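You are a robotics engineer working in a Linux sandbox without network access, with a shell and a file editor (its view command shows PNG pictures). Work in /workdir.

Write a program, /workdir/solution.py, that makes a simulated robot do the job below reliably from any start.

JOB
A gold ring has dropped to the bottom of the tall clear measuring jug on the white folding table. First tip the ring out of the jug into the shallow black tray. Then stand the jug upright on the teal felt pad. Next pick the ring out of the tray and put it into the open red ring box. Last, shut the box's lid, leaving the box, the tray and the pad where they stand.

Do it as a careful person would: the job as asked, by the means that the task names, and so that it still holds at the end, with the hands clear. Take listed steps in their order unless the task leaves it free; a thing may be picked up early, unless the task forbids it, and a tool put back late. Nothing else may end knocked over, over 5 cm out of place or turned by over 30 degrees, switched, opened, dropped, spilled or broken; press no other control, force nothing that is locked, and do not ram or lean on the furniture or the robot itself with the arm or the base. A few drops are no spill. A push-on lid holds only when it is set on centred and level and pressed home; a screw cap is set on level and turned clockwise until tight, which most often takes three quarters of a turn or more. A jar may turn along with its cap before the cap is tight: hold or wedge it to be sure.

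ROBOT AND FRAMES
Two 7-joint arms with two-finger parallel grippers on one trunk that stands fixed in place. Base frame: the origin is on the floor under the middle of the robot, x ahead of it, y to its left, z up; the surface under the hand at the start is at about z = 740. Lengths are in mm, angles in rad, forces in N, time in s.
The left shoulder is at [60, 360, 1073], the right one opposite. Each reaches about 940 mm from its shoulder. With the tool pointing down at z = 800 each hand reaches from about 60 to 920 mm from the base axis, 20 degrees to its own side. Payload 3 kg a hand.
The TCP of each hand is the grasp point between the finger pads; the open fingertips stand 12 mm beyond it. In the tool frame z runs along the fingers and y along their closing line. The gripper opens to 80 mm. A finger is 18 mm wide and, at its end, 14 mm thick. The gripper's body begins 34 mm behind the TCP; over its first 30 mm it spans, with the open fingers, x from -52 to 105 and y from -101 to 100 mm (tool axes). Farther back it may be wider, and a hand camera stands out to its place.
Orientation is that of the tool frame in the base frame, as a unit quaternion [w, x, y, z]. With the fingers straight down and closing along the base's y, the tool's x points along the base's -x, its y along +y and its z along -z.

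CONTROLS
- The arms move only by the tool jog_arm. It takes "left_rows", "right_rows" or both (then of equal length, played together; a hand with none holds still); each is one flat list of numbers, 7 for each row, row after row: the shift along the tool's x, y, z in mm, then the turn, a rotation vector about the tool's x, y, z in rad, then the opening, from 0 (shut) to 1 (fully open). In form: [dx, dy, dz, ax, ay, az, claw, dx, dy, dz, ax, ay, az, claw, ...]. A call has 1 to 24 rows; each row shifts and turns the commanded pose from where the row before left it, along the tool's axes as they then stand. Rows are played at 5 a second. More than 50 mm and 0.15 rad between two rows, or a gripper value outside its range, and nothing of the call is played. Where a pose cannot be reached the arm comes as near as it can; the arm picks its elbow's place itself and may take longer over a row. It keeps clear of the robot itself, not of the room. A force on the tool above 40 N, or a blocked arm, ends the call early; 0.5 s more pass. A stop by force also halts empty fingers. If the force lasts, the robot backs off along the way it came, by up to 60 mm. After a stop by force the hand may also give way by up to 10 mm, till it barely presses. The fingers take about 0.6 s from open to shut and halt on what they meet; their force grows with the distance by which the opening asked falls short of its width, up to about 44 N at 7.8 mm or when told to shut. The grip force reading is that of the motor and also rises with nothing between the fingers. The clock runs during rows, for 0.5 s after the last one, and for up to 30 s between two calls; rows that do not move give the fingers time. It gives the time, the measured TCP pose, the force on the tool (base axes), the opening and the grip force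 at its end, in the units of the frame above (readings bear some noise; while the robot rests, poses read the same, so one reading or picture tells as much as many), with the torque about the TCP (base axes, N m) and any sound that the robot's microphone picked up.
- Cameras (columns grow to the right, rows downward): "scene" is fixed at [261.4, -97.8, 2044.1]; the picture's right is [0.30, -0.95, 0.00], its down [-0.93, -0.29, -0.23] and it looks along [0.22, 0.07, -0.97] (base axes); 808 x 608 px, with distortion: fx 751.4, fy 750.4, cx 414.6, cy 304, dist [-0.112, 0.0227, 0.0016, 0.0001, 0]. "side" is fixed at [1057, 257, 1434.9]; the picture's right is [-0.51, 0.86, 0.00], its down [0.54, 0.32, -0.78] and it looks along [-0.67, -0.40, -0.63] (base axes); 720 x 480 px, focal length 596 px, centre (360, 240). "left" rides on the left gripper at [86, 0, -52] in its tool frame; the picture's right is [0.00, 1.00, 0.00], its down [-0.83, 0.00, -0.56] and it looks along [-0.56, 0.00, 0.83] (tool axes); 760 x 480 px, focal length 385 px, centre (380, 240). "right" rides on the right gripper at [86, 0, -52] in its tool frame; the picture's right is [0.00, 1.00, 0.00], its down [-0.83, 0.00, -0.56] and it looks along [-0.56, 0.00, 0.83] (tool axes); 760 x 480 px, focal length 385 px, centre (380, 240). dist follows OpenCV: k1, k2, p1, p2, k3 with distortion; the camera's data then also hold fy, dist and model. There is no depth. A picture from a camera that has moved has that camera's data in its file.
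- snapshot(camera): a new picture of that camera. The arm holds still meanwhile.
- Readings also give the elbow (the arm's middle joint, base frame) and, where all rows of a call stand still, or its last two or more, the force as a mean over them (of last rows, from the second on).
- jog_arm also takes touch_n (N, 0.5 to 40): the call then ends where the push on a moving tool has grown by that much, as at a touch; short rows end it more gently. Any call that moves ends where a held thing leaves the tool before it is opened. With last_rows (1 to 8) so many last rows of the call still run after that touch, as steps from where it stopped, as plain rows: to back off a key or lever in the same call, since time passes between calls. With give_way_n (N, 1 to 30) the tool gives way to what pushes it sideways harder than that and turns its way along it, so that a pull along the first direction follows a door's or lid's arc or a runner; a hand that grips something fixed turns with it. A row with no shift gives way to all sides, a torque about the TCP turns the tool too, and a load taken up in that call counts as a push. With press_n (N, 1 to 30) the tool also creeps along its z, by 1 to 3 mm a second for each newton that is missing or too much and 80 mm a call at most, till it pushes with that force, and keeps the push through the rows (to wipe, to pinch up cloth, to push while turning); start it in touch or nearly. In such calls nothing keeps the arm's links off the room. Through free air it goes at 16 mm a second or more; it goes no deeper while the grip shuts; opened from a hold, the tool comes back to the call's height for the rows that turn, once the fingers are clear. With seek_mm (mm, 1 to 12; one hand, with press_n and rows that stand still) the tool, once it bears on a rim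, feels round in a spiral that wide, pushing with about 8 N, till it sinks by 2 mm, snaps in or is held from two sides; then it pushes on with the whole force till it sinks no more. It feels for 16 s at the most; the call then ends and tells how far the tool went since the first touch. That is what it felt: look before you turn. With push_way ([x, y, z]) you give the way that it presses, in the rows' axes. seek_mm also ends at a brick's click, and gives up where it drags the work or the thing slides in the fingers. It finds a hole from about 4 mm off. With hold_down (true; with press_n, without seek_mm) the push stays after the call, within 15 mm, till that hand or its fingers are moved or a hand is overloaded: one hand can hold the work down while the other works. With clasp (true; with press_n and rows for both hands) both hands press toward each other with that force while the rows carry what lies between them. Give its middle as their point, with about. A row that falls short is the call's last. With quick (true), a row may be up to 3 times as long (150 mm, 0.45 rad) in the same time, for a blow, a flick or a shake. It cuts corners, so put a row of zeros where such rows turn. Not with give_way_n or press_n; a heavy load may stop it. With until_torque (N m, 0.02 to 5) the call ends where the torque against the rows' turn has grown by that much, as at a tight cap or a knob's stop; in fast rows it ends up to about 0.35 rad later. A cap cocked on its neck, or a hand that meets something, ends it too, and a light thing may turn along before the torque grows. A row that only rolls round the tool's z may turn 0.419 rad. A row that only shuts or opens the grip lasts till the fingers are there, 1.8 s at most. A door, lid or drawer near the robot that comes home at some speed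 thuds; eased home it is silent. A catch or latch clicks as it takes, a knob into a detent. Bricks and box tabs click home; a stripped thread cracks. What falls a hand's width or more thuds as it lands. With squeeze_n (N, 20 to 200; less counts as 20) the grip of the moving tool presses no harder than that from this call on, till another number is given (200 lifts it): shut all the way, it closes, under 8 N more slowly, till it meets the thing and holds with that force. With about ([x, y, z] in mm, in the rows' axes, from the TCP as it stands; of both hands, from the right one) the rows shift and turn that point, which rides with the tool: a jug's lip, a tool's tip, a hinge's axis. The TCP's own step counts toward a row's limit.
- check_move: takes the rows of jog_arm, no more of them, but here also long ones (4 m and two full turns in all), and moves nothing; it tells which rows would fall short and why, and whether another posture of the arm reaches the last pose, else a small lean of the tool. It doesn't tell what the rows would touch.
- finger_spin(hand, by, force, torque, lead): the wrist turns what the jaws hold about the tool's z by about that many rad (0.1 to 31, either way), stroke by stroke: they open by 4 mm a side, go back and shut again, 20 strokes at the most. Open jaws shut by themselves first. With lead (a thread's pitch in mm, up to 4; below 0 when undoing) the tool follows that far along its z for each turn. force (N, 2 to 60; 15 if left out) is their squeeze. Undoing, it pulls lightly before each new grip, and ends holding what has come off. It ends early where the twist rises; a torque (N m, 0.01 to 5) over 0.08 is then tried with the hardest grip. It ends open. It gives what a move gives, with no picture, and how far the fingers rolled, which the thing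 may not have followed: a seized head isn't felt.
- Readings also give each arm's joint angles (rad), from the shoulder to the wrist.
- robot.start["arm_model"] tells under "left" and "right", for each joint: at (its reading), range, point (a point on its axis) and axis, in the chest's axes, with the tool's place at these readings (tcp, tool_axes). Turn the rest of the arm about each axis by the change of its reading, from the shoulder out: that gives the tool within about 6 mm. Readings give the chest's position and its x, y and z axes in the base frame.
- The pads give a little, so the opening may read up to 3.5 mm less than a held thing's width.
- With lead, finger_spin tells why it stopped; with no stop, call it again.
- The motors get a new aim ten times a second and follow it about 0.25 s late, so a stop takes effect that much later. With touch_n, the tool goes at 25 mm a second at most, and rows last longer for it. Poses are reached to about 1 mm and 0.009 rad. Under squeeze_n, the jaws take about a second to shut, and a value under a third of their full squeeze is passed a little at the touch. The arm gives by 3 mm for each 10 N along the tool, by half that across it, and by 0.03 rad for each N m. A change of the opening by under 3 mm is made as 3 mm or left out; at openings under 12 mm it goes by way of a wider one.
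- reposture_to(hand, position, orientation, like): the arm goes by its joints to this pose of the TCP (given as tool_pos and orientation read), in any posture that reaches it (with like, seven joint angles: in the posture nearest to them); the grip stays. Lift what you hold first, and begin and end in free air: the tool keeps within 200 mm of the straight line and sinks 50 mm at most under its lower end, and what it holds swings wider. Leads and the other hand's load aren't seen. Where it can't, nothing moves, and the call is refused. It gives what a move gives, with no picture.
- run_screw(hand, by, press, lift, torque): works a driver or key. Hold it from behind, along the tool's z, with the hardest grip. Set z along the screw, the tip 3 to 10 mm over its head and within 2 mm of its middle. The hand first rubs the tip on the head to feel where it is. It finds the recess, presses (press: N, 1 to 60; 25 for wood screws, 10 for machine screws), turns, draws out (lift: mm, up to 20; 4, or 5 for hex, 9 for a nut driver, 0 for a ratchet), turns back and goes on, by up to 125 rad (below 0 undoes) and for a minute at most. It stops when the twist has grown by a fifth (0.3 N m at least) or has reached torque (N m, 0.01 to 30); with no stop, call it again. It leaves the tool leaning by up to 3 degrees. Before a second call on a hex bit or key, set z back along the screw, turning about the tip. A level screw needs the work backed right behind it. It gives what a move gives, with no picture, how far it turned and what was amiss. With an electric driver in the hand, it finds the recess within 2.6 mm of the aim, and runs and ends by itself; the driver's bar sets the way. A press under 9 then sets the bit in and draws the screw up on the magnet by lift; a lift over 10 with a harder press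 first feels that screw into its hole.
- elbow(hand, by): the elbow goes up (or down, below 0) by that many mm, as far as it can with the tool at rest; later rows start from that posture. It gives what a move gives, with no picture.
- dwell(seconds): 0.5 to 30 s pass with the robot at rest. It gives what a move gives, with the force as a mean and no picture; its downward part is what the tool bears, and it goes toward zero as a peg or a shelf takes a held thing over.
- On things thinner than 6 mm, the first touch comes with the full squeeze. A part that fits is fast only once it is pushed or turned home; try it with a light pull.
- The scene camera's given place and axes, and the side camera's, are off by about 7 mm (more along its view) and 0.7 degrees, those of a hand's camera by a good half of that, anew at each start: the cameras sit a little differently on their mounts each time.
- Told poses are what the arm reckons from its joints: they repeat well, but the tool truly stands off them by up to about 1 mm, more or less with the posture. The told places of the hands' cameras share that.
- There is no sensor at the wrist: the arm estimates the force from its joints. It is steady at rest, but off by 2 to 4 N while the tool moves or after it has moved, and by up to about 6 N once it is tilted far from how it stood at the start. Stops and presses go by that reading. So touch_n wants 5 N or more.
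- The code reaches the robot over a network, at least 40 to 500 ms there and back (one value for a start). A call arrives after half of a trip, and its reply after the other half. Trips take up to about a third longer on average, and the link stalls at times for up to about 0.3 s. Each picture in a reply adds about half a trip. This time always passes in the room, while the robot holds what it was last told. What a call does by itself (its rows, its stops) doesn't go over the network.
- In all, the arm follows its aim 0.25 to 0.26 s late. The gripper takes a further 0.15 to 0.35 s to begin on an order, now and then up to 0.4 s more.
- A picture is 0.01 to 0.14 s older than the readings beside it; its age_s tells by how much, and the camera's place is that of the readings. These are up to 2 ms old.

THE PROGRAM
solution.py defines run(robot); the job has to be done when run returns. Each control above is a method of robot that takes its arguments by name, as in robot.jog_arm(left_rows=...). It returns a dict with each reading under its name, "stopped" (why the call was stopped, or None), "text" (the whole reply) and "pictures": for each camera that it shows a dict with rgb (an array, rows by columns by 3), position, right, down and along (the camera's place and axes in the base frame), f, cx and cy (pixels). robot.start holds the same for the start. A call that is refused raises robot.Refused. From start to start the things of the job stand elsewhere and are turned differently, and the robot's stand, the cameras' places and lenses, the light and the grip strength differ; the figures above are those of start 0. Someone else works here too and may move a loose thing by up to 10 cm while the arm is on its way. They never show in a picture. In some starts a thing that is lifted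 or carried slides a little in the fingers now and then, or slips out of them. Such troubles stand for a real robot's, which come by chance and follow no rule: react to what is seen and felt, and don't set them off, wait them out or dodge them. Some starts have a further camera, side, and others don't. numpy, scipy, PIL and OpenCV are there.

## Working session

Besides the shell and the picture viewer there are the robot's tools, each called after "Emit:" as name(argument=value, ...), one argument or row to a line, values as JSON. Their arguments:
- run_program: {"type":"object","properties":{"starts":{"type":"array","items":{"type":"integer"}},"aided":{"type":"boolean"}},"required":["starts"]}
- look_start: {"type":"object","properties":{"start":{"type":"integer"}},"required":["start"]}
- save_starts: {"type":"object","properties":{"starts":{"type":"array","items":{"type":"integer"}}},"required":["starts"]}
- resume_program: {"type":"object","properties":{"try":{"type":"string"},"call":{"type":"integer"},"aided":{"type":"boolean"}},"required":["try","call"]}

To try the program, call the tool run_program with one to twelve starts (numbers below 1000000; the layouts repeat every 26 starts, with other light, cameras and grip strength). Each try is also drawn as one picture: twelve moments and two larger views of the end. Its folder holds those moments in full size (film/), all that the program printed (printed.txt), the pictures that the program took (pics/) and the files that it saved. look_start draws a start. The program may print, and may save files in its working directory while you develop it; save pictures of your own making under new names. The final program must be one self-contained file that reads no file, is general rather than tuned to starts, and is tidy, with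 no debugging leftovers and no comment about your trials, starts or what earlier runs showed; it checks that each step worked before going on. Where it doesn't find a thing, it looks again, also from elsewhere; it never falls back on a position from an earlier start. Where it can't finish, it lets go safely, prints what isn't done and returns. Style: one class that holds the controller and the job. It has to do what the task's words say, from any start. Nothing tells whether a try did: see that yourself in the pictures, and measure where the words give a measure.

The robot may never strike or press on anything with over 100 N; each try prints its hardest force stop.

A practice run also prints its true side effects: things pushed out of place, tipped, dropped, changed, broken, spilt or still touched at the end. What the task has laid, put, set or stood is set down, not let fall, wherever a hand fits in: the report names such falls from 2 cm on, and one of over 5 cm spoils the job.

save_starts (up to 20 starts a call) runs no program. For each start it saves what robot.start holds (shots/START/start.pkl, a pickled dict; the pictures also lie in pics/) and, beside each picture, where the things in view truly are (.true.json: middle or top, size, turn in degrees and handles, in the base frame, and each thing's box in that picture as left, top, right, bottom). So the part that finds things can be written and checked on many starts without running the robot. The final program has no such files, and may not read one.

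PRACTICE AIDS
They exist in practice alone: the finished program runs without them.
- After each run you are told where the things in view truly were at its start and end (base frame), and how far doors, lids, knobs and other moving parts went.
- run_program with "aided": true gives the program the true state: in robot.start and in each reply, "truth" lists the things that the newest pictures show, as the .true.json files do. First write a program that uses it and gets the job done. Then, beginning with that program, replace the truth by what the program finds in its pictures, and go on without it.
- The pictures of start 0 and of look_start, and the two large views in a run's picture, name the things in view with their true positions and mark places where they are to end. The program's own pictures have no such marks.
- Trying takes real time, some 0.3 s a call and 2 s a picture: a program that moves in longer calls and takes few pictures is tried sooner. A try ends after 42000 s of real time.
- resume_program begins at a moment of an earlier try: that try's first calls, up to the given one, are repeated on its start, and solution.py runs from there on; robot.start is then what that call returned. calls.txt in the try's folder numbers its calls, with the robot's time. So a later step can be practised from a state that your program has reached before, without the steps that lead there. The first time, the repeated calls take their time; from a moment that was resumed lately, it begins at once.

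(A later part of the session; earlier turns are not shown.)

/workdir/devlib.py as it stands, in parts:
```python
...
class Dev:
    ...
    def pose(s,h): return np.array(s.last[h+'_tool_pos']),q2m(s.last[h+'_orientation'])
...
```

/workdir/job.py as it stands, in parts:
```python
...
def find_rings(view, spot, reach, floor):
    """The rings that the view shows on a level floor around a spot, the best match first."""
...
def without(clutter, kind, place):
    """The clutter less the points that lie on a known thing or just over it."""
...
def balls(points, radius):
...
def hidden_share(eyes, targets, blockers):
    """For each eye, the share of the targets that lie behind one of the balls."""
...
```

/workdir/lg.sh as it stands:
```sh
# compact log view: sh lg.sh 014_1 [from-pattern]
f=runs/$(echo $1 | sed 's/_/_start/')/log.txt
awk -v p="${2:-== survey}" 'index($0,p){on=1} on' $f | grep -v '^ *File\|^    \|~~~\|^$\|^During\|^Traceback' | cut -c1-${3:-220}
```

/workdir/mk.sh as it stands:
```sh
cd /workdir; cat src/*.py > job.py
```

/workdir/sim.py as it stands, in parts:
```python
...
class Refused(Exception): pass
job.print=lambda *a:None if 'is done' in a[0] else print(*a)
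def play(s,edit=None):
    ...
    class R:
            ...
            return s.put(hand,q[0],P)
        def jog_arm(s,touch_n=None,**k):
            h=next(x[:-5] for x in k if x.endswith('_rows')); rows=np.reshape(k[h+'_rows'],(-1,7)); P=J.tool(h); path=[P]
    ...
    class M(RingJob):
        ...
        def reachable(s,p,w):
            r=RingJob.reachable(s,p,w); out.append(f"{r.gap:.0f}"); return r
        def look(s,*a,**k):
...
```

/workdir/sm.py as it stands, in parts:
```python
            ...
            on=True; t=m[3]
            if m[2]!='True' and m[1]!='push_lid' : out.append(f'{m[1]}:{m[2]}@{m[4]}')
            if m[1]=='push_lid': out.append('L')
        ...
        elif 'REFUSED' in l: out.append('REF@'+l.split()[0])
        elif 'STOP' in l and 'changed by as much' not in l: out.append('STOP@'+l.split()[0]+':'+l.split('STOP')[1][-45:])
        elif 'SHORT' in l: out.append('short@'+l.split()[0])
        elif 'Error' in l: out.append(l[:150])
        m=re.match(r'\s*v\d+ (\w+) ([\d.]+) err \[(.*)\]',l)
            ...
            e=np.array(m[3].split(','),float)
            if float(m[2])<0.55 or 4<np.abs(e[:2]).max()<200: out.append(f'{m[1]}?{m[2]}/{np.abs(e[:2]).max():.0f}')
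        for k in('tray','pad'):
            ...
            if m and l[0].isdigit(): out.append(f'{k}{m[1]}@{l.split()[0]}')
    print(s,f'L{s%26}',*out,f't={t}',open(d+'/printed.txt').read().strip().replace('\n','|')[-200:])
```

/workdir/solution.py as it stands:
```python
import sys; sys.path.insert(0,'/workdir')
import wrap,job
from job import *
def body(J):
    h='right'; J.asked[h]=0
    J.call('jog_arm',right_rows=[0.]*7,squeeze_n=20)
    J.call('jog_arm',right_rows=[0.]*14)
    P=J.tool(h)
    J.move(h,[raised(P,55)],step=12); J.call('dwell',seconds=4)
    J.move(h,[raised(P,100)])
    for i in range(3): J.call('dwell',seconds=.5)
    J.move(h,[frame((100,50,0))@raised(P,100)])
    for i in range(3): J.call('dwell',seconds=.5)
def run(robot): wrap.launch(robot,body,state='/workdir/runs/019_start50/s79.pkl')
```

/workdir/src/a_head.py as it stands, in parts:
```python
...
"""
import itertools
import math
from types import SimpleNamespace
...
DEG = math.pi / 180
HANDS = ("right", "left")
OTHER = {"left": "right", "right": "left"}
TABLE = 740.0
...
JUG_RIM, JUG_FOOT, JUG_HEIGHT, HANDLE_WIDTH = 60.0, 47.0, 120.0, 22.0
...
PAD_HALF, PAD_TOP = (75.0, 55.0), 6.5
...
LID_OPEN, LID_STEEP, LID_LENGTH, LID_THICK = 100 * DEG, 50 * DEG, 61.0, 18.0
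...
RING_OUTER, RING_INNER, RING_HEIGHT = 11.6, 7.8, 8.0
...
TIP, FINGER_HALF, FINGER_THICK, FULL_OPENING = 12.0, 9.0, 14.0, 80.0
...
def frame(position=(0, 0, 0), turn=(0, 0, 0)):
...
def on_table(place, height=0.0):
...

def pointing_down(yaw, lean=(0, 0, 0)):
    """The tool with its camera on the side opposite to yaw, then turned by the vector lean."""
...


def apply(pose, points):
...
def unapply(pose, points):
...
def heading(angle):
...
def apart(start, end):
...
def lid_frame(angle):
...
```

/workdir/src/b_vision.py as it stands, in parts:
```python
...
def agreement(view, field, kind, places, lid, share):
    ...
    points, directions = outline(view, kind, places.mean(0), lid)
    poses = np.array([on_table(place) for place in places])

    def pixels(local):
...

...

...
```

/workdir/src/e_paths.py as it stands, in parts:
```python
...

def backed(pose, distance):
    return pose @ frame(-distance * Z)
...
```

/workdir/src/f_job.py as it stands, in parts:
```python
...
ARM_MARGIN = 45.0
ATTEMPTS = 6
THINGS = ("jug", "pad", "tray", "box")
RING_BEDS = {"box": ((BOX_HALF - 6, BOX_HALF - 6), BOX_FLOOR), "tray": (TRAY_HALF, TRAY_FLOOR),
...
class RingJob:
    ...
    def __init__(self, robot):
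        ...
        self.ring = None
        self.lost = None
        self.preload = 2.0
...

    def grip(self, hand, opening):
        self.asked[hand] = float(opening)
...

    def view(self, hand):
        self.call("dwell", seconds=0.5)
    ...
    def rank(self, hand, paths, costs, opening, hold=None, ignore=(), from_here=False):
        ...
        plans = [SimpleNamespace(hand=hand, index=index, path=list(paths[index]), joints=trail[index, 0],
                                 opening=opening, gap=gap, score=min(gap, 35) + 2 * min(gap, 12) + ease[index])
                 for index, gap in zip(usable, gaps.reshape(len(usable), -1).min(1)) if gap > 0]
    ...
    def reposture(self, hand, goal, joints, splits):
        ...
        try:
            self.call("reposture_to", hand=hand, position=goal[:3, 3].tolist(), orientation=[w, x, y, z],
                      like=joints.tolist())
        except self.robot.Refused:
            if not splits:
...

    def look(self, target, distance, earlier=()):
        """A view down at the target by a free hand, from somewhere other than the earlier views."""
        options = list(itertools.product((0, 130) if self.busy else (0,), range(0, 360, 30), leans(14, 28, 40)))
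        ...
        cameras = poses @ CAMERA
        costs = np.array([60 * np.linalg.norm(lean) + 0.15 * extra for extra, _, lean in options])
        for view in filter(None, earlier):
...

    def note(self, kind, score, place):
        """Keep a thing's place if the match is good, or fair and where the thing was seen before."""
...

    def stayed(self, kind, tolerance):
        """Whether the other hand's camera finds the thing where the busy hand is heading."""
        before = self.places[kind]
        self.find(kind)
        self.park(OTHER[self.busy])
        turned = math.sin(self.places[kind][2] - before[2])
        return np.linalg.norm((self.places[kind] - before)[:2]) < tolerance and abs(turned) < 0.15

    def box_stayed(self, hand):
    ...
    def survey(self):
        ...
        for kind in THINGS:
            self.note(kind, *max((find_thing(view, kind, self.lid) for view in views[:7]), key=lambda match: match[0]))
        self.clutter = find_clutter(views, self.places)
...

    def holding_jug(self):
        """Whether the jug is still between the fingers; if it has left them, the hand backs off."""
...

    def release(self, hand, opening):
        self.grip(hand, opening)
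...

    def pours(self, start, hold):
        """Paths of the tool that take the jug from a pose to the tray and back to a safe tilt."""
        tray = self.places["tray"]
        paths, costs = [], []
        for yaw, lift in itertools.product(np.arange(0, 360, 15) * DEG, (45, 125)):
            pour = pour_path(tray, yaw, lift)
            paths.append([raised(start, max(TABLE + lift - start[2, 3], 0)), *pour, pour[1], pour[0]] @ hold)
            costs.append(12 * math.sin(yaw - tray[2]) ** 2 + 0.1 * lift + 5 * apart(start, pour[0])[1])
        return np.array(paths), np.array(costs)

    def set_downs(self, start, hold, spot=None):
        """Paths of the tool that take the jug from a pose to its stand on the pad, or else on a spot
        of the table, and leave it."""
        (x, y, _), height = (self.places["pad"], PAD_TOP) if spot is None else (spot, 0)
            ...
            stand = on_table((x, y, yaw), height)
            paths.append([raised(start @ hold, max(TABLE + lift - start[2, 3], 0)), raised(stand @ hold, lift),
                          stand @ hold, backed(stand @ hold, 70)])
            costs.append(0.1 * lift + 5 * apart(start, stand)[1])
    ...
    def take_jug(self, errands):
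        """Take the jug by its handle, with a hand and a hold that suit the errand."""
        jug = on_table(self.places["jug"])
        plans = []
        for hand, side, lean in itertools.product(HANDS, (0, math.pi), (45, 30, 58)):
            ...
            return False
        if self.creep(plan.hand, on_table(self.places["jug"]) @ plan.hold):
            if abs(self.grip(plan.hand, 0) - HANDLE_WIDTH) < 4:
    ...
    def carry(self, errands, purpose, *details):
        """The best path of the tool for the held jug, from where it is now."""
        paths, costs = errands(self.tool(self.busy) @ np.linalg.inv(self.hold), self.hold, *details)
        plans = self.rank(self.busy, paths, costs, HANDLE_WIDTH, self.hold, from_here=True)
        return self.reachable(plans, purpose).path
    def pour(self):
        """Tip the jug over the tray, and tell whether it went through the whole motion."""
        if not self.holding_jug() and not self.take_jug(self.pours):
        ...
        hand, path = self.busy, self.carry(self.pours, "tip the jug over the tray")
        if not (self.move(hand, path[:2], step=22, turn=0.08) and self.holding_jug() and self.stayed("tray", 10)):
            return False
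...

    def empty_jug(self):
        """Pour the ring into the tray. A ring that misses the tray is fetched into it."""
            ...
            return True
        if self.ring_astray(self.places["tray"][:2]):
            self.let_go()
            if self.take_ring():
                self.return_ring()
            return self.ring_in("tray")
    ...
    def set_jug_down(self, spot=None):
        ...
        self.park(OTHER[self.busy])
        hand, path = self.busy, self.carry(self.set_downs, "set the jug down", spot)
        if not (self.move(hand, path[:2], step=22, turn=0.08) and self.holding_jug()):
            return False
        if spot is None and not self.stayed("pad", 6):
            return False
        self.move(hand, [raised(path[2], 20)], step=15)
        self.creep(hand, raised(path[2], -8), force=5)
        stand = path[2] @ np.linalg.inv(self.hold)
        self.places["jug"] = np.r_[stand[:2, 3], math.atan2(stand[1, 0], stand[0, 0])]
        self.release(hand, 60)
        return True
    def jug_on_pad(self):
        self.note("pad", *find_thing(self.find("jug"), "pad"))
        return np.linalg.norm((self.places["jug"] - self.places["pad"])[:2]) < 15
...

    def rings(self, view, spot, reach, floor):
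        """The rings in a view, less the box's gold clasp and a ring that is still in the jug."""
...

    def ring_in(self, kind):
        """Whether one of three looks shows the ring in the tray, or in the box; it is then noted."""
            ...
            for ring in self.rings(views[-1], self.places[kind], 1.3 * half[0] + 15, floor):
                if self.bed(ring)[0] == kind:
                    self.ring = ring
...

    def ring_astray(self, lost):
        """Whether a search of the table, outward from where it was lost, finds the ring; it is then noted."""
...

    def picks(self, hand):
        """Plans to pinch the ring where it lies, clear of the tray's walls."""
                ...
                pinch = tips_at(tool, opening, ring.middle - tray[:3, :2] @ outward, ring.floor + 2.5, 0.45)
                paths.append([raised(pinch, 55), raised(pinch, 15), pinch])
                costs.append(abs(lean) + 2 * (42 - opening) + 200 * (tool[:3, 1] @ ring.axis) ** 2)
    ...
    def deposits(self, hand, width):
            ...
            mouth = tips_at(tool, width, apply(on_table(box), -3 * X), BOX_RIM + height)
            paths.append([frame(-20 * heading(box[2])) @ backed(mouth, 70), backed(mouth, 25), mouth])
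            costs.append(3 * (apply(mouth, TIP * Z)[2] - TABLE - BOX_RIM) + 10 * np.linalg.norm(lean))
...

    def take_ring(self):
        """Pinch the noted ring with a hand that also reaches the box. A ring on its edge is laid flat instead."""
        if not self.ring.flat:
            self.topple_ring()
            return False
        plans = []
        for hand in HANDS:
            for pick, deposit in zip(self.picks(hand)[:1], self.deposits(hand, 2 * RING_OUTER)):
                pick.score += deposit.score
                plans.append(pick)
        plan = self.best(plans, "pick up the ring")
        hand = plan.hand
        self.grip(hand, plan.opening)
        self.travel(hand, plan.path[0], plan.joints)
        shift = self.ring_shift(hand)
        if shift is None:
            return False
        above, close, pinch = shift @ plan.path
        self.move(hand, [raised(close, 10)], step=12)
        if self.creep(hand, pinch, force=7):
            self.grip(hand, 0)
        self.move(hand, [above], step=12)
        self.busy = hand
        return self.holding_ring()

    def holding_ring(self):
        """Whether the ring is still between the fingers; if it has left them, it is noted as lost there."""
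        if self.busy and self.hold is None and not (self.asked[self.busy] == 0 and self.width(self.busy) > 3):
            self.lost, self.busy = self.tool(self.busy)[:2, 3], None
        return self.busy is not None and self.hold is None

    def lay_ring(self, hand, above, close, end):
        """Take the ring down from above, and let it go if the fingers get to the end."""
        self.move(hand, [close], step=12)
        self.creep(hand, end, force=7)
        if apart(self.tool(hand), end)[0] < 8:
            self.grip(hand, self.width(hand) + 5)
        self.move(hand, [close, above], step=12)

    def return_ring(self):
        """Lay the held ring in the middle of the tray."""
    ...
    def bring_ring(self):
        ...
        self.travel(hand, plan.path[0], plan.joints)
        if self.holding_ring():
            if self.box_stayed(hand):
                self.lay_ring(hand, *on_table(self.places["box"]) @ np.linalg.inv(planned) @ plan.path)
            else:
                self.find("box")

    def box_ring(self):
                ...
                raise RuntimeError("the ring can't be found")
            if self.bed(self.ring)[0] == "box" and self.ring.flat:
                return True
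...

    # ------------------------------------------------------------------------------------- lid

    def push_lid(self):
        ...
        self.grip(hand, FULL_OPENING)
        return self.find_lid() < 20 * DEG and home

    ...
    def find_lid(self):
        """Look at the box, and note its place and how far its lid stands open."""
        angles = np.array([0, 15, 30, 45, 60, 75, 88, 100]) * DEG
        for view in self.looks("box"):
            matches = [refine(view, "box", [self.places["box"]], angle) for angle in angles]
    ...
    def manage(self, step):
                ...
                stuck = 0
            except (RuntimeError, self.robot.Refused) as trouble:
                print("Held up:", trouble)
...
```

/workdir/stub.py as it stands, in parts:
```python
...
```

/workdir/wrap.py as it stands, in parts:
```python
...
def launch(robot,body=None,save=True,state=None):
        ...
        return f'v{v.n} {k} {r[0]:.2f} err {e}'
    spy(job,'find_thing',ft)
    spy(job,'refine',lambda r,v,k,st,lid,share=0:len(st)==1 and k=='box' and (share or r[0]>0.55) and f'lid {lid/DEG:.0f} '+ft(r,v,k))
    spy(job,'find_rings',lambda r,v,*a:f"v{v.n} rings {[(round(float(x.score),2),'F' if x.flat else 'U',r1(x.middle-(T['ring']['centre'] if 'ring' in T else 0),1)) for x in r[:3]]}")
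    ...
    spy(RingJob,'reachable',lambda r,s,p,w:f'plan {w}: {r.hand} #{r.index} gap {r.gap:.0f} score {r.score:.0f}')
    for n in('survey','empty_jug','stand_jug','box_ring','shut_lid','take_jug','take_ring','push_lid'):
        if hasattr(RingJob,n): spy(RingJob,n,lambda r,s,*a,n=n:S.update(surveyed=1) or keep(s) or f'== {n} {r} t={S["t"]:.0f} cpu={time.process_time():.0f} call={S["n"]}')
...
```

Emit:
resume_program(
  try="019_start50",
  call=77,
  aided=true,
)

```text
start 50: the program ran to its end; ended at 181 s after 12 calls; force stops 0; side effects: none; picture: runs/020_start50/film.png
truly, at the start (base frame, mm): measuring jug middle [630.0, 115.0, 800.0], turned -90.0 degrees; parts tray middle [544.0, -111.0, 752.0], turned -60.0 degrees; felt sleeve middle [495.0, 100.0, 743.0], turned -90.0 degrees; ring middle [627.0, 130.0, 748.0], turned -90.0 degrees; ring box middle [712.0, -95.0, 754.0], turned 178.0 degrees; ring box lid middle [710.0, -140.0, 798.0], turned to 100.0 degrees (shut 0.0, open 100.0); open wax tin middle [820.0, 165.0, 747.0], turned -90.0 degrees; foundation bottle cap middle [900.0, 5.0, 828.0], turned -90.0 degrees; wax sponge middle [920.0, 175.0, 753.0]
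truly, at the end (base frame, mm): measuring jug middle [501.0, 88.0, 806.0], turned -60.0 degrees; parts tray middle [544.0, -111.0, 752.0], turned -60.0 degrees; felt sleeve middle [495.0, 100.0, 743.0], turned -90.0 degrees; ring middle [521.0, -92.0, 756.0], turned 5.0 degrees; ring box middle [712.0, -95.0, 754.0], turned 178.0 degrees; ring box lid middle [710.0, -140.0, 798.0], turned to 100.0 degrees (shut 0.0, open 100.0); foundation bottle cap middle [900.0, 5.0, 828.0], turned -90.0 degrees; foundation bottle middle [900.0, 5.0, 787.0], turned -90.0 degrees; suede bag middle [906.0, -141.0, 879.0], turned -150.0 degrees; open wax tin middle [820.0, 165.0, 747.0], turned -90.0 degrees; round bag middle [880.0, -285.0, 829.0], turned -80.0 degrees; wax sponge middle [920.0, 175.0, 753.0]; perfume bottle cap middle [1020.0, -12.0, 827.0], turned -80.0 degrees; perfume bottle middle [1020.0, -12.0, 785.0], turned -80.0 degrees; polishing cloth middle [755.0, -413.0, 741.0], its own corners [[683.0, -213.0, 741.0], [700.0, -610.0, 742.0], [819.0, -611.0, 741.0], [801.0, -214.0, 741.0]], 100% lying open; powder compact lid middle [1039.0, 80.0, 755.0], turned to -0.0 degrees (shut 0.0, open 115.0)
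truly, parts that move: ring box lid turns from 0 (shut) to 100 (open) degrees: 100 at the start, 100 to 100 on the way, 100 at the end; powder compact lid turns from 0 (shut) to 115 (open) degrees: -0 at the start, -0 to -0 on the way, -0 at the end
```

```bash
cd /workdir && cut -c1-200 runs/020_start50/log.txt
```

```text
1 163s jog r [529.5, -98.5, 758.9] w 19.8 Fz 1.5 ring[529, -101, 748, -11, 0]
2 164s jog r [529.5, -98.5, 758.9] w 19.8 Fz 1.5
3 166s jog r [529.0, -98.4, 813.8] w 19.8 Fz -0.5 ring[529, -101, 803, -11, 0]
5 172s jog r [529.5, -98.0, 859.2] w 12.2 Fz -0.5 ring[521, -92, 756, 6, 90] STOP stopped in row 2 (right hand): the held thing left the tool; the commanded pose is now the
9 177s jog r [629.2, -48.5, 859.7] w 0.0 Fz 0.5
```

```bash
cd /workdir && cp stub.py solution.py; for d in runs/016_start* runs/019_start*; do awk -v d=$d '/== take_jug/{exit} /(jug|box|tray|pad|ring)\[/{print d, $0}' $d/log.txt | cut -c1-200; done; sh lg.sh 016_43 "== take_jug" 200 | head -4; grep -h "w 2[0-9.]* Fz.*jug\[" runs/019_start*/log.txt | grep STOP | cut -c1-90 | head -14
```

```text
runs/016_start43 38 70s jog r [633.6, -14.1, 845.1] w 21.9 Fz 0.9 jug[631, 65, 800, -88, 0] ring[628, 80, 748, -88, 0]
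runs/016_start8 39 70s jog r [625.0, 38.0, 845.1] w 21.9 Fz 0.3 jug[628, 115, 800, -93, 0] ring[626, 130, 748, -93, 0]
runs/019_start46 39 68s jog r [681.9, 40.1, 845.7] w 21.8 Fz 1.1 jug[682, 115, 800, -89, 0]
   == take_jug True t=70 cpu=14
   plan tip the jug over the tray: right #13 gap 31 score 58
40 73s jog r [631.7, -22.5, 970.5] w 0.0 Fz 0.2 jug[626, 29, 800, -72, 1] pad[487, 51, 743, -90, 0] ring[598, 57, 756, 25, 144] STOP stopped in row 7 (right hand): the held thing left the tool; the co
   == empty_jug False t=73 cpu=14
79 155s jog r [523.8, 9.5, 851.8] w 21.8 Fz -0.6 jug[545, 85, 806, -105, 0] STOP stopped i
58 143s jog r [562.3, 83.5, 857.5] w 21.8 Fz -2.8 jug[509, 138, 809, -45, 2] STOP stopped 
59 145s jog r [562.2, 84.3, 855.5] w 21.8 Fz -1.9 jug[508, 140, 808, -45, 1] STOP stopped 
60 126s jog r [491.2, 70.5, 850.7] w 21.8 Fz -0.2 jug[453, 138, 806, -60, 0] STOP stopped 
59 116s jog r [522.8, 7.5, 850.8] w 21.8 Fz -3.2 jug[542, 82, 806, -105, 0] STOP stopped i
60 124s jog r [539.9, 18.2, 850.9] w 21.9 Fz 0.6 jug[500, 88, 806, -60, 0] STOP stopped in
60 124s jog r [541.4, 94.4, 859.1] w 21.9 Fz -2.7 jug[503, 161, 810, -60, 3] STOP stopped 
85 170s jog l [429.0, 34.6, 863.2] w 22.0 Fz 1.0 jug[485, 89, 813, -136, 7] STOP stopped i
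64 134s jog r [451.4, 124.1, 850.4] w 21.8 Fz 1.3 jug[529, 104, 806, 165, 0] STOP stopped 
65 140s jog r [401.8, 99.1, 851.1] w 21.8 Fz 1.5 jug[479, 99, 806, 180, 0] STOP stopped in
60 133s jog r [447.2, 52.9, 851.0] w 22.0 Fz -0.1 jug[447, 133, 806, -90, 0] STOP stopped 
58 129s jog r [508.2, 18.8, 849.8] w 21.9 Fz 1.9 jug[487, 97, 806, -75, 1] STOP stopped in
64 128s jog r [367.9, 83.1, 851.0] w 21.8 Fz 3.0 jug[301, 122, 806, -30, 0] STOP stopped i
```

```bash
cd /workdir
cat > ed.py <<'EOF'
class Ed:
    def __init__(s,p): s.p='src/'+p; s.s=open(s.p).read()
    def rep(s,a,b):
        assert s.s.count(a)==1,(s.s.count(a),a); s.s=s.s.replace(a,b)
    def span(s,a,b,new):
        i=s.s.index(a); j=s.s.index(b,i); s.s=s.s[:i]+new+s.s[j:]
    def __enter__(s): return s
    def __exit__(s,t,*a):
        if t is None: open(s.p,'w').write(s.s)
EOF
python3 - <<'EOF'
from ed import Ed
with Ed('b_vision.py') as e:
    e.rep('''    poses = np.array([on_table(place) for place in places])
''','''    if len(points) < 20:
        return np.zeros(len(places))
    poses = np.array([on_table(place) for place in places])
''')
with Ed('a_head.py') as e:
    e.rep('''def pointing_down''','''def place_of(pose):
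    return np.r_[pose[:2, 3], math.atan2(pose[1, 0], pose[0, 0])]


def within(place, half, point):
    """Whether a point lies over the rectangle with these half sides that stands at a place."""
    return (np.abs(unapply(on_table(place), point)[:2]) < half).all()


def pointing_down''')
    e.rep('import itertools\n','import copy\nimport itertools\n')
with Ed('e_paths.py') as e:
    e.rep('''def backed(''','''def no_lower(pose, level):
    return raised(pose, max(level - pose[2, 3], 0))


def backed(''')
with Ed('f_job.py') as e:
    e.rep('ATTEMPTS = 6\n','ATTEMPTS = 7\nRING_SQUEEZE, RING_CARRY = 20.0, TABLE + 57\n')
    e.span('    def grip(','    def view(','''    def grip(self, hand, opening, squeeze=200.0):
        self.asked[hand] = float(opening)
        self.call("jog_arm", **{hand + "_rows": [0.0] * 6 + [self.asked[hand] / FULL_OPENING]}, squeeze_n=squeeze)
        return self.width(hand)

''')
    e.rep("opening=opening, gap=gap, score=","opening=opening, cost=costs[index], gap=gap,\n                                 score=")
    e.rep('''    def look(self, target, distance, earlier=()):
        """A view down at the target by a free hand, from somewhere other than the earlier views."""''','''    def look(self, target, distance, earlier=(), slant=0 * Z):
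        """A view down at the target by a free hand, if there is one, from somewhere other than the
        earlier views. It is best turned from the vertical by slant, one way or the other."""''')
    e.rep('''        costs = np.array([60 * np.linalg.norm(lean) + 0.15 * extra for extra, _, lean in options])''','''        costs = np.array([60 * np.linalg.norm([lean - slant, lean + slant], axis=1).min() + 0.15 * extra
                          for extra, _, lean in options])''')
    e.span('    def note(','    def stayed(','''    def match(self, view, kind):
        """The score and the place of the best match for a thing. In doubt, it has stayed where it was."""
        if kind not in self.places:
            return find_thing(view, kind, self.lid)
        if kind == "jug":
            view = copy.copy(view)
            view.pose = raised(view.pose, TABLE - self.jug_pose()[2, 3])
        near, anywhere = refine(view, kind, [self.places[kind]], self.lid), find_thing(view, kind, self.lid)
        return near if near[0] > anywhere[0] - 0.03 else anywhere

    def note(self, kind, score, place):
        """Keep a thing's place if the match is good, or fair and where the thing was seen before."""
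        again = kind in self.places and np.linalg.norm((place - self.places[kind]) * (1, 1, 60)) < 7
        if score < GOOD_MATCH[kind] * (0.7 if again else 1):
            return False
        self.places[kind] = place
        self.clutter = without(self.clutter, kind, place)
        return True

    def looks(self, kind, earlier=(), slant=0 * Z):
        """Views of where a thing was last seen, from different sides, and then of all the table."""
        height, distance = {"jug": (90, 340), "box": (40, 300)}.get(kind, (0, 380))
        views = list(earlier)
        for spot in ([self.places[kind][:2]] * 3 if kind in self.places else []) + SEARCH_SPOTS:
            view = self.look(np.r_[spot, TABLE + height], distance + 70 * bool(views), views[-2:], slant)
            if view:
                views.append(view)
                yield view

    def find(self, kind, earlier=()):
        """Note where a thing stands, and give the view that shows it. A doubtful match gets a closer look."""
        for view in self.looks(kind, earlier):
            score, place = self.match(view, kind)
            if self.note(kind, score, place):
                return view
            if score > 0.7 * GOOD_MATCH[kind]:
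                view = self.look(np.r_[place[:2], TABLE + 50], 360, [view])
                if view and self.note(kind, *self.match(view, kind)):
                    return view
        raise RuntimeError(f"the {kind} can't be found")

''')
    e.rep("max((find_thing(view, kind, self.lid) for view in views[:7]), key=lambda match: match[0])","max((self.match(view, kind) for view in views[:7]), key=lambda match: match[0])")
    e.span('    def holding_jug','    def release','''    def jug_pose(self):
        if self.hold is not None:
            return self.tool(self.busy) @ np.linalg.inv(self.hold)
        jug = on_table(self.places["jug"])
        return raised(jug, PAD_TOP * ("pad" in self.places and within(self.places["pad"], PAD_HALF, jug[:3, 3])))

    def holding_jug(self):
        """Whether the jug is still between the fingers; if not, the hand backs off and looks for it."""
        if self.hold is not None and self.width(self.busy) < HANDLE_WIDTH - 8:
            self.places["jug"] = place_of(self.jug_pose())
            self.release(self.busy, 66)
            self.find("jug")
        return self.hold is not None

''')
    e.span('    def pours(','    def set_downs','''    def pours(self, start, hold):
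        """Paths of the tool that take the jug from a pose to the tray, upright for a share of the way,
        then tip it and bring it back to a safe tilt."""
        tray = self.places["tray"]
        paths, costs = [], []
        for yaw, lift, share in itertools.product(np.arange(0, 360, 15) * DEG, (45, 125), (0, 0.7)):
            pour, lifted = pour_path(tray, yaw, lift), no_lower(start, TABLE + lift)
            carried = frame(share * (pour[0] - lifted)[:3, 3] * (1, 1, 0)) @ lifted
            paths.append([lifted, carried, *pour, pour[1], pour[0]] @ hold)
            costs.append(12 * math.sin(yaw - tray[2]) ** 2 + 0.1 * lift - 20 * share + 5 * apart(start, pour[0])[1])
        return np.array(paths), np.array(costs)

''')
    e.rep('''            paths.append([raised(start @ hold, max(TABLE + lift - start[2, 3], 0)), raised(stand @ hold, lift),
                          stand @ hold, backed(stand @ hold, 70)])''','''            paths.append([no_lower(start, TABLE + lift) @ hold, raised(stand, lift) @ hold, stand @ hold,
                          backed(stand @ hold, 70)])''')
    e.rep('''        jug = on_table(self.places["jug"])
        plans = []''','''        jug, plans = self.jug_pose(), []''')
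    e.rep('self.creep(plan.hand, on_table(self.places["jug"]) @ plan.hold)','self.creep(plan.hand, self.jug_pose() @ plan.hold)')
    e.rep('''        paths, costs = errands(self.tool(self.busy) @ np.linalg.inv(self.hold), self.hold, *details)
''','''        self.park(OTHER[self.busy])
        paths, costs = errands(self.jug_pose(), self.hold, *details)
''')
    e.rep('''        self.park(OTHER[self.busy])
        hand, path = self.busy, self.carry(self.set_downs''','''        hand, path = self.busy, self.carry(self.set_downs''')
    e.span('''        if not (self.move(hand, path[:2], step=22, turn=0.08) and self.holding_jug() and self.stayed("tray", 10)):''','    def empty_jug','''        arrived = self.move(hand, path[:3], step=22, turn=0.08)
        if not (self.holding_jug() and arrived and self.stayed("tray", 10)):
            return False
        if self.move(hand, path[3:5], step=14, turn=0.08):
            self.move(hand, path[5:8], step=5, turn=0.03, touch_n=14)
        if self.holding_jug():
            self.move(hand, path[8:], step=22, turn=0.1)
        return True

''')
    e.rep('"""Tip the jug over the tray, and tell whether it went through the whole motion."""','"""Tip the jug over the tray, and tell whether it got that far."""')
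    e.rep('''        if not (self.move(hand, path[:2], step=22, turn=0.08) and self.holding_jug()):
            return False
        if spot is None and not self.stayed("pad", 6):
            return False
''','''        arrived = self.move(hand, path[:2], step=22, turn=0.08)
        if not (self.holding_jug() and arrived and (spot is not None or self.stayed("pad", 6))):
            return False
''')
    e.rep('''        stand = path[2] @ np.linalg.inv(self.hold)
        self.places["jug"] = np.r_[stand[:2, 3], math.atan2(stand[1, 0], stand[0, 0])]
''','''        self.places["jug"] = place_of(self.jug_pose())
''')
    e.rep('*find_thing(self.find("jug"), "pad"))','*self.match(self.find("jug"), "pad"))')
    e.span('    def rings(','    def ring_in','''    def rings(self, view, spot, reach, floor, clutter=()):
        """The rings in a view, less the box's gold clasp, a ring still in the jug and gold on the clutter."""
        clasp = apply(on_table(self.places["box"]) @ lid_frame(self.lid), [3 * Z - 64 * X])
        decoys = np.vstack([balls(clasp, 15), balls(apply(self.jug_pose(), circle(18, 12)[::8]), 28), *clutter])
        return [ring for ring in find_rings(view, spot, reach, floor)
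                if not hidden_share(view.pose[None, :3, 3], ring.middle[None], decoys)[0]]

    def bed(self, point):
        """What lies under a point, and the height of its floor."""
        for kind, (half, floor) in RING_BEDS.items():
            if within(self.places[kind], half, point):
                return kind, floor
        return "table", 0.0

''')
    e.span('    def ring_astray','    def picks','''    def ring_at(self, spot):
        """Whether two looks from different sides show the ring lying at one point near a spot; it is then noted."""
        views, rings = [], []
        for _ in range(3):
            views.append(self.look(spot, 280, views))
            for ring in self.rings(views[-1], spot, 35, self.bed(spot)[1])[:1] if views[-1] else []:
                if any(np.linalg.norm(ring.middle - other.middle) < 6 for other in rings):
                    self.ring = ring
                    return True
                rings.append(ring)
        return False

    def ring_astray(self):
        """Whether a search of the table, outward from where the ring was last, finds it."""
        spots = sorted([self.ring_spot, *SEARCH_SPOTS], key=lambda spot: np.linalg.norm(spot - self.ring_spot))
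        for slant, spot in itertools.product((0 * Z, 28 * DEG * X), spots):
            view = self.look(np.r_[spot, TABLE], 380, slant=slant)
            if view and any(self.ring_at(glimpse.middle)
                            for glimpse in self.rings(view, spot, 250, 0, balls(self.clutter, 20))):
                return True
        return False

''')
    e.s=e.s.replace('self.bed(ring)','self.bed(ring.middle)').replace('self.bed(self.ring)','self.bed(self.ring.middle)')
    e.rep('self.ring_astray(self.places["tray"][:2])','self.ring_astray()')
    e.rep('''        if self.move(hand, path[3:5]''','''        self.ring_spot = self.places["tray"][:2]
        if self.move(hand, path[3:5]''')
    e.rep('self.lost = None','self.ring_spot = None\n        self.spare_spot = None')
    e.rep('''                self.find(kind)
        return True
''','''                self.find(kind)
        if self.spare_spot is None:
            self.spare_spot = self.places["jug"]
        return True
''')
    e.rep('''            if self.take_ring():
                self.return_ring()''','''            if self.take_ring():
                self.set_ring_down(self.places["tray"])''')
    e.rep("paths.append([raised(pinch, 55), raised(pinch, 15), pinch])","paths.append([raised(pinch, 55), raised(pinch, 25), pinch])")
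    e.rep("backed(mouth, 70), backed(mouth, 25), mouth])","backed(mouth, 50), backed(mouth, 20), mouth])")
    e.rep("frame(-20 * heading(box[2])) @","frame(-15 * heading(box[2])) @")
    e.span('    def take_ring','    # ------------------------------------------------------------------------------------- lid','''    def take_ring(self):
        """Pinch the noted ring, if possible with a hand that also reaches the box. A ring on its
        edge is only laid flat."""
        self.ring_spot = self.ring.middle[:2]
        if not self.ring.flat:
            self.topple_ring()
            return False
        onward = {hand: self.deposits(hand, 2 * RING_OUTER) for hand in HANDS}
        self.best(sum(onward.values(), []), "bring the ring to the box")
        plans = [plan for hand in HANDS for plan in self.picks(hand)]
        for plan in plans:
            plan.score += max((deposit.score - 3 * np.abs(deposit.joints - plan.joints).sum()
                               for deposit in onward[plan.hand][:20]), default=-1000)
        plan = self.best(plans, "pick up the ring")
        hand = plan.hand
        self.grip(hand, plan.opening)
        self.travel(hand, plan.path[0], plan.joints)
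        shift = self.ring_shift(hand)
        if shift is None:
            return False
        _, close, pinch = shift @ plan.path
        self.move(hand, [close], step=12)
        if self.creep(hand, pinch, force=7):
            self.grip(hand, 0, RING_SQUEEZE)
        self.move(hand, [no_lower(close, RING_CARRY)], step=12)
        self.busy = hand
        return self.holding_ring()

    def holding_ring(self):
        """Whether the ring is still between the fingers; if it has left them, the spot is noted."""
        if self.busy and self.hold is None and not (self.asked[self.busy] == 0 and self.width(self.busy) > 3):
            self.ring_spot, self.busy = self.tool(self.busy)[:2, 3], None
        return self.busy is not None and self.hold is None

    def carry_ring(self, plans, purpose):
        """Take the held ring to the start of one of some plans, by the lowest straight way that is
        clear or else by the joints, and give that plan's path."""
        hand, best = self.busy, self.best(plans, purpose)
        self.park(OTHER[hand])
        here, paths, costs = self.tool(hand), [], []
        for plan, extra in itertools.product(plans[:80], (0, 30, 70)):
            paths.append([no_lower(here, RING_CARRY + extra), no_lower(plan.path[0], RING_CARRY + extra), *plan.path])
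            costs.append(plan.cost + 0.3 * extra + 3 * apart(here, plan.path[0])[1])
        ways = self.rank(hand, paths, costs, best.opening, ignore=["box"], from_here=True)
        if ways and ways[0].score > best.score - 35:
            path = self.reachable(ways, purpose).path
            self.move(hand, path[:3], step=25, turn=0.1)
            return path[2:]
        self.travel(hand, best.path[0], best.joints)
        return best.path

    def lay_ring(self, hand, above, close, end):
        """Take the ring down from above, and let it go if the fingers get to the end."""
        if self.move(hand, [close], step=12):
            self.creep(hand, end, force=7)
        if apart(self.tool(hand), end)[0] < 8:
            self.grip(hand, self.width(hand) + 5)
        self.move(hand, [close, above], step=12)

    def set_ring_down(self, spot):
        """Lay the held ring in the tray or on the table."""
        hand, width, floor = self.busy, self.width(self.busy), self.bed(on_table(spot)[:3, 3])[1]
        options = list(itertools.product(np.arange(0, 360, 30) * DEG, leans(15, 30)))
        ends = [tips_at(pointing_down(*option), width, spot, floor + 5) for option in options]
        plans = self.rank(hand, [[raised(end, 50), raised(end, 20), end] for end in ends],
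                          [60 * np.linalg.norm(lean) for _, lean in options], width + 5)
        path = self.carry_ring(plans, "lay the ring down")
        if self.holding_ring():
            self.lay_ring(hand, *path)

    def bring_ring(self):
        """Lay the held ring in the box, or else where the jug first stood, for the other hand."""
        hand, planned = self.busy, on_table(self.places["box"])
        plans = self.deposits(hand, self.width(hand))
        if not plans:
            self.set_ring_down(self.spare_spot)
            return
        path = self.carry_ring(plans, "bring the ring to the box")
        if self.holding_ring() and apart(self.tool(hand), path[0])[0] < 8:
            if self.box_stayed(hand):
                self.lay_ring(hand, *on_table(self.places["box"]) @ np.linalg.inv(planned) @ path)
            else:
                self.find("box")

    def box_ring(self):
        if not self.holding_ring():
            if not (self.ring_in("tray") or self.ring_in("box") or self.ring_astray()):
                raise RuntimeError("the ring can't be found")
            if self.bed(self.ring.middle)[0] == "box" and self.ring.flat:
                return True
            if not self.take_ring():
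                return False
        self.bring_ring()
        return not self.holding_ring() and self.ring_in("box") and self.ring.flat

''')
    e.rep('''        if self.holding_ring():
            self.return_ring()
        for hand in HANDS:
            self.park(hand)
        return self.busy is None''','''        if self.holding_ring():
            self.set_ring_down(self.places["tray"])
        free = not (self.holding_jug() or self.holding_ring())
        for hand in HANDS:
            self.park(hand)
        return free''')
    e.rep('''        angles = np.array([0, 15, 30, 45, 60, 75, 88, 100]) * DEG
        for view in self.looks("box"):''','''        angles = np.linspace(0, LID_OPEN, 11)
        for view in self.looks("box", slant=40 * DEG * heading(self.places["box"][2])):''')
    e.rep("self.find_lid() < 20 * DEG and home","self.find_lid() < 15 * DEG and home")
    e.rep("except (RuntimeError, self.robot.Refused) as trouble:","except Exception as trouble:")
s=open('wrap.py').read()
s=s.replace("spy(job,'find_thing',ft)","spy(RingJob,'match',lambda r,s,v,k:ft(r,v,k))\n    job.print=lambda *a:(print(*a),lp('PRINT',*a),a[0].startswith('Held') and not isinstance(a[1],RuntimeError) and lp(traceback.format_exc()[-700:]))")
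s=s.replace("lambda r,v,k,st,lid,share=0:len(st)==1 and k=='box' and (share or r[0]>0.55) and","lambda r,v,k,st,lid,share=0:len(st)==1 and k=='box' and (share or r[0]>0.6 and sys._getframe(2).f_code.co_name!='match') and")
s=s.replace("'push_lid')","'push_lid','let_go','ring_astray')")
open('wrap.py','w').write(s)
s=open('sim.py').read()
s=s.replace("def jog_arm(s,touch_n=None,**k)","def jog_arm(s,touch_n=None,squeeze_n=None,**k)").replace("""out.append(f"{r.gap:.0f}")""","""out.append(f"{r.gap:.0f}"+(f'h{r.path[0][2,3]:.0f}' if 'ring' in w else f'u{r.index%2}' if 'tip' in w else ''))""")
s=s.replace("job.print=lambda *a:None if 'is done' in a[0] else print(*a)","job.print=lambda *a:None if 'is done' in a[0] else print(*a,traceback.format_exc()[-300:] if a[1:] and not isinstance(a[1],RuntimeError) else '')")
open('sim.py','w').write(s)
EOF
sh mk.sh && sh simall.sh
```

```text
0 tR39 41u1 45 bR31 pR27 bR31 21h797 sR23 sR35
1 tR37 37u1 50 bL17 pR27 bR9 9h867 sR50 sR49
2 tR39 46u1 50 bR13 pR27 bR13 14h797 sR33 sR32
3 tR27 41u1 44 bR21 pR27 bR21 21h797 sL50 sR50
4 tR39 42u1 45 bR31 pR27 bR31 31h797 sR46z0.2 sL36z0.2
5 tR39 42u1 45 bR31 pR27 bR31 31h797 sR8 sR35
6 tR35 35u1 45 bL31 pL27 bL31 12h797 sL37 sL42z0.2
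7 tR39 48u1 45 bR31 pL27 bL21 21h797 sR28 sR38
8 tR35 35u1 45 bL31 pL27 bL31 31h797 sL39z0.5 sL37z0.3
9 tR27 30u1 41 bR12 pR27 bR12 12h797 sR40 sR50
10 tR32 37u1 43 bL10 pL27 bL10 10h867 sL45 sL39
11 tR43 43u1 50 bR4 pR27 bR4 4h867 sR32 sR32
12 tR36 43u1 50 bL31 pL27 bL31 21h797 sR43 sR37
13 tR39 49u1 45 bL31 pR27 bR31 31h797 sL50 sL37z0.2
14 tR36 36u1 45 bR7 pL27 bL4 4h797 sL35 sL28
15 tR31 43u1 45 bL13 pL27 bL13 16h797 sL48 sL37
16 tR35 35u1 45 bL1 pL27 bL1 1h867 sL41 sL32
17 tR29 30u1 45 bR17 pR27 bR17 17h797 sR33 sR34
18 tR35 35u1 45 bR31 pR27 bR31 31h797 sR15 sL33
19 tR37 39u1 38 bR9 pR27 bR9 20h797 sR38 sR40
20 tR35 48u1 50 bL17 pL11 bL17 sL50 sL49
21 tR37 37u1 43 bR17 pL27 bL17 8h827 sL34 sL36
22 tR38 38u1 45 bR31 pL27 bL21 21h797 sL31 sR35
23 tR39 48u1 45 bL31 pL27 bL31 31h797 sL50 sL44
24 tR39 42u1 45 bL26 pL28 bL26 11h797 sR50 sR50
25 tR38 38u1 44 bR31 pR27 bR31 30h797 sR18 sR37
```

```bash
cd /workdir && python3 - <<'EOF'
from ed import Ed
with Ed('f_job.py') as e:
    e.rep('''            self.call("reposture_to", hand=hand, position=goal[:3, 3].tolist(), orientation=[w, x, y, z],
                      like=joints.tolist())
''','''            if self.call("reposture_to", hand=hand, position=goal[:3, 3].tolist(), orientation=[w, x, y, z],
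                         like=joints.tolist())["stopped"]:
                raise RuntimeError(f"the {hand} arm was stopped on its way")
''')
    e.rep('''        self.best(sum(onward.values(), []), "bring the ring to the box")
''','''        if not any(onward.values()):
            raise RuntimeError("there is no clear way into the box")
''')
s=open('sm.py').read()
s=s.replace("print(s,f'L{s%26}',*out,","print(s,f'L{s%26}',*out[:22],").replace("elif 'Error' in l","elif 'Error' in l or 'Held up' in l").replace("if m[2]!='True' and","if (m[2]!='True' or m[1]=='ring_astray') and").replace("float(m[2])<0.55 or","float(m[2])<0.5 or")
s=s.replace("out.append('STOP@'+l.split()[0]+':'+l.split('STOP')[1][-45:])","out.append(('SLIP@' if 'left the tool' in l else 'STOP@')+l.split()[0])").replace("[-200:]","[-70:]")
open('sm.py','w').write(s)
EOF
sh mk.sh; diff stub.py solution.py
```

```text
(no output)
```

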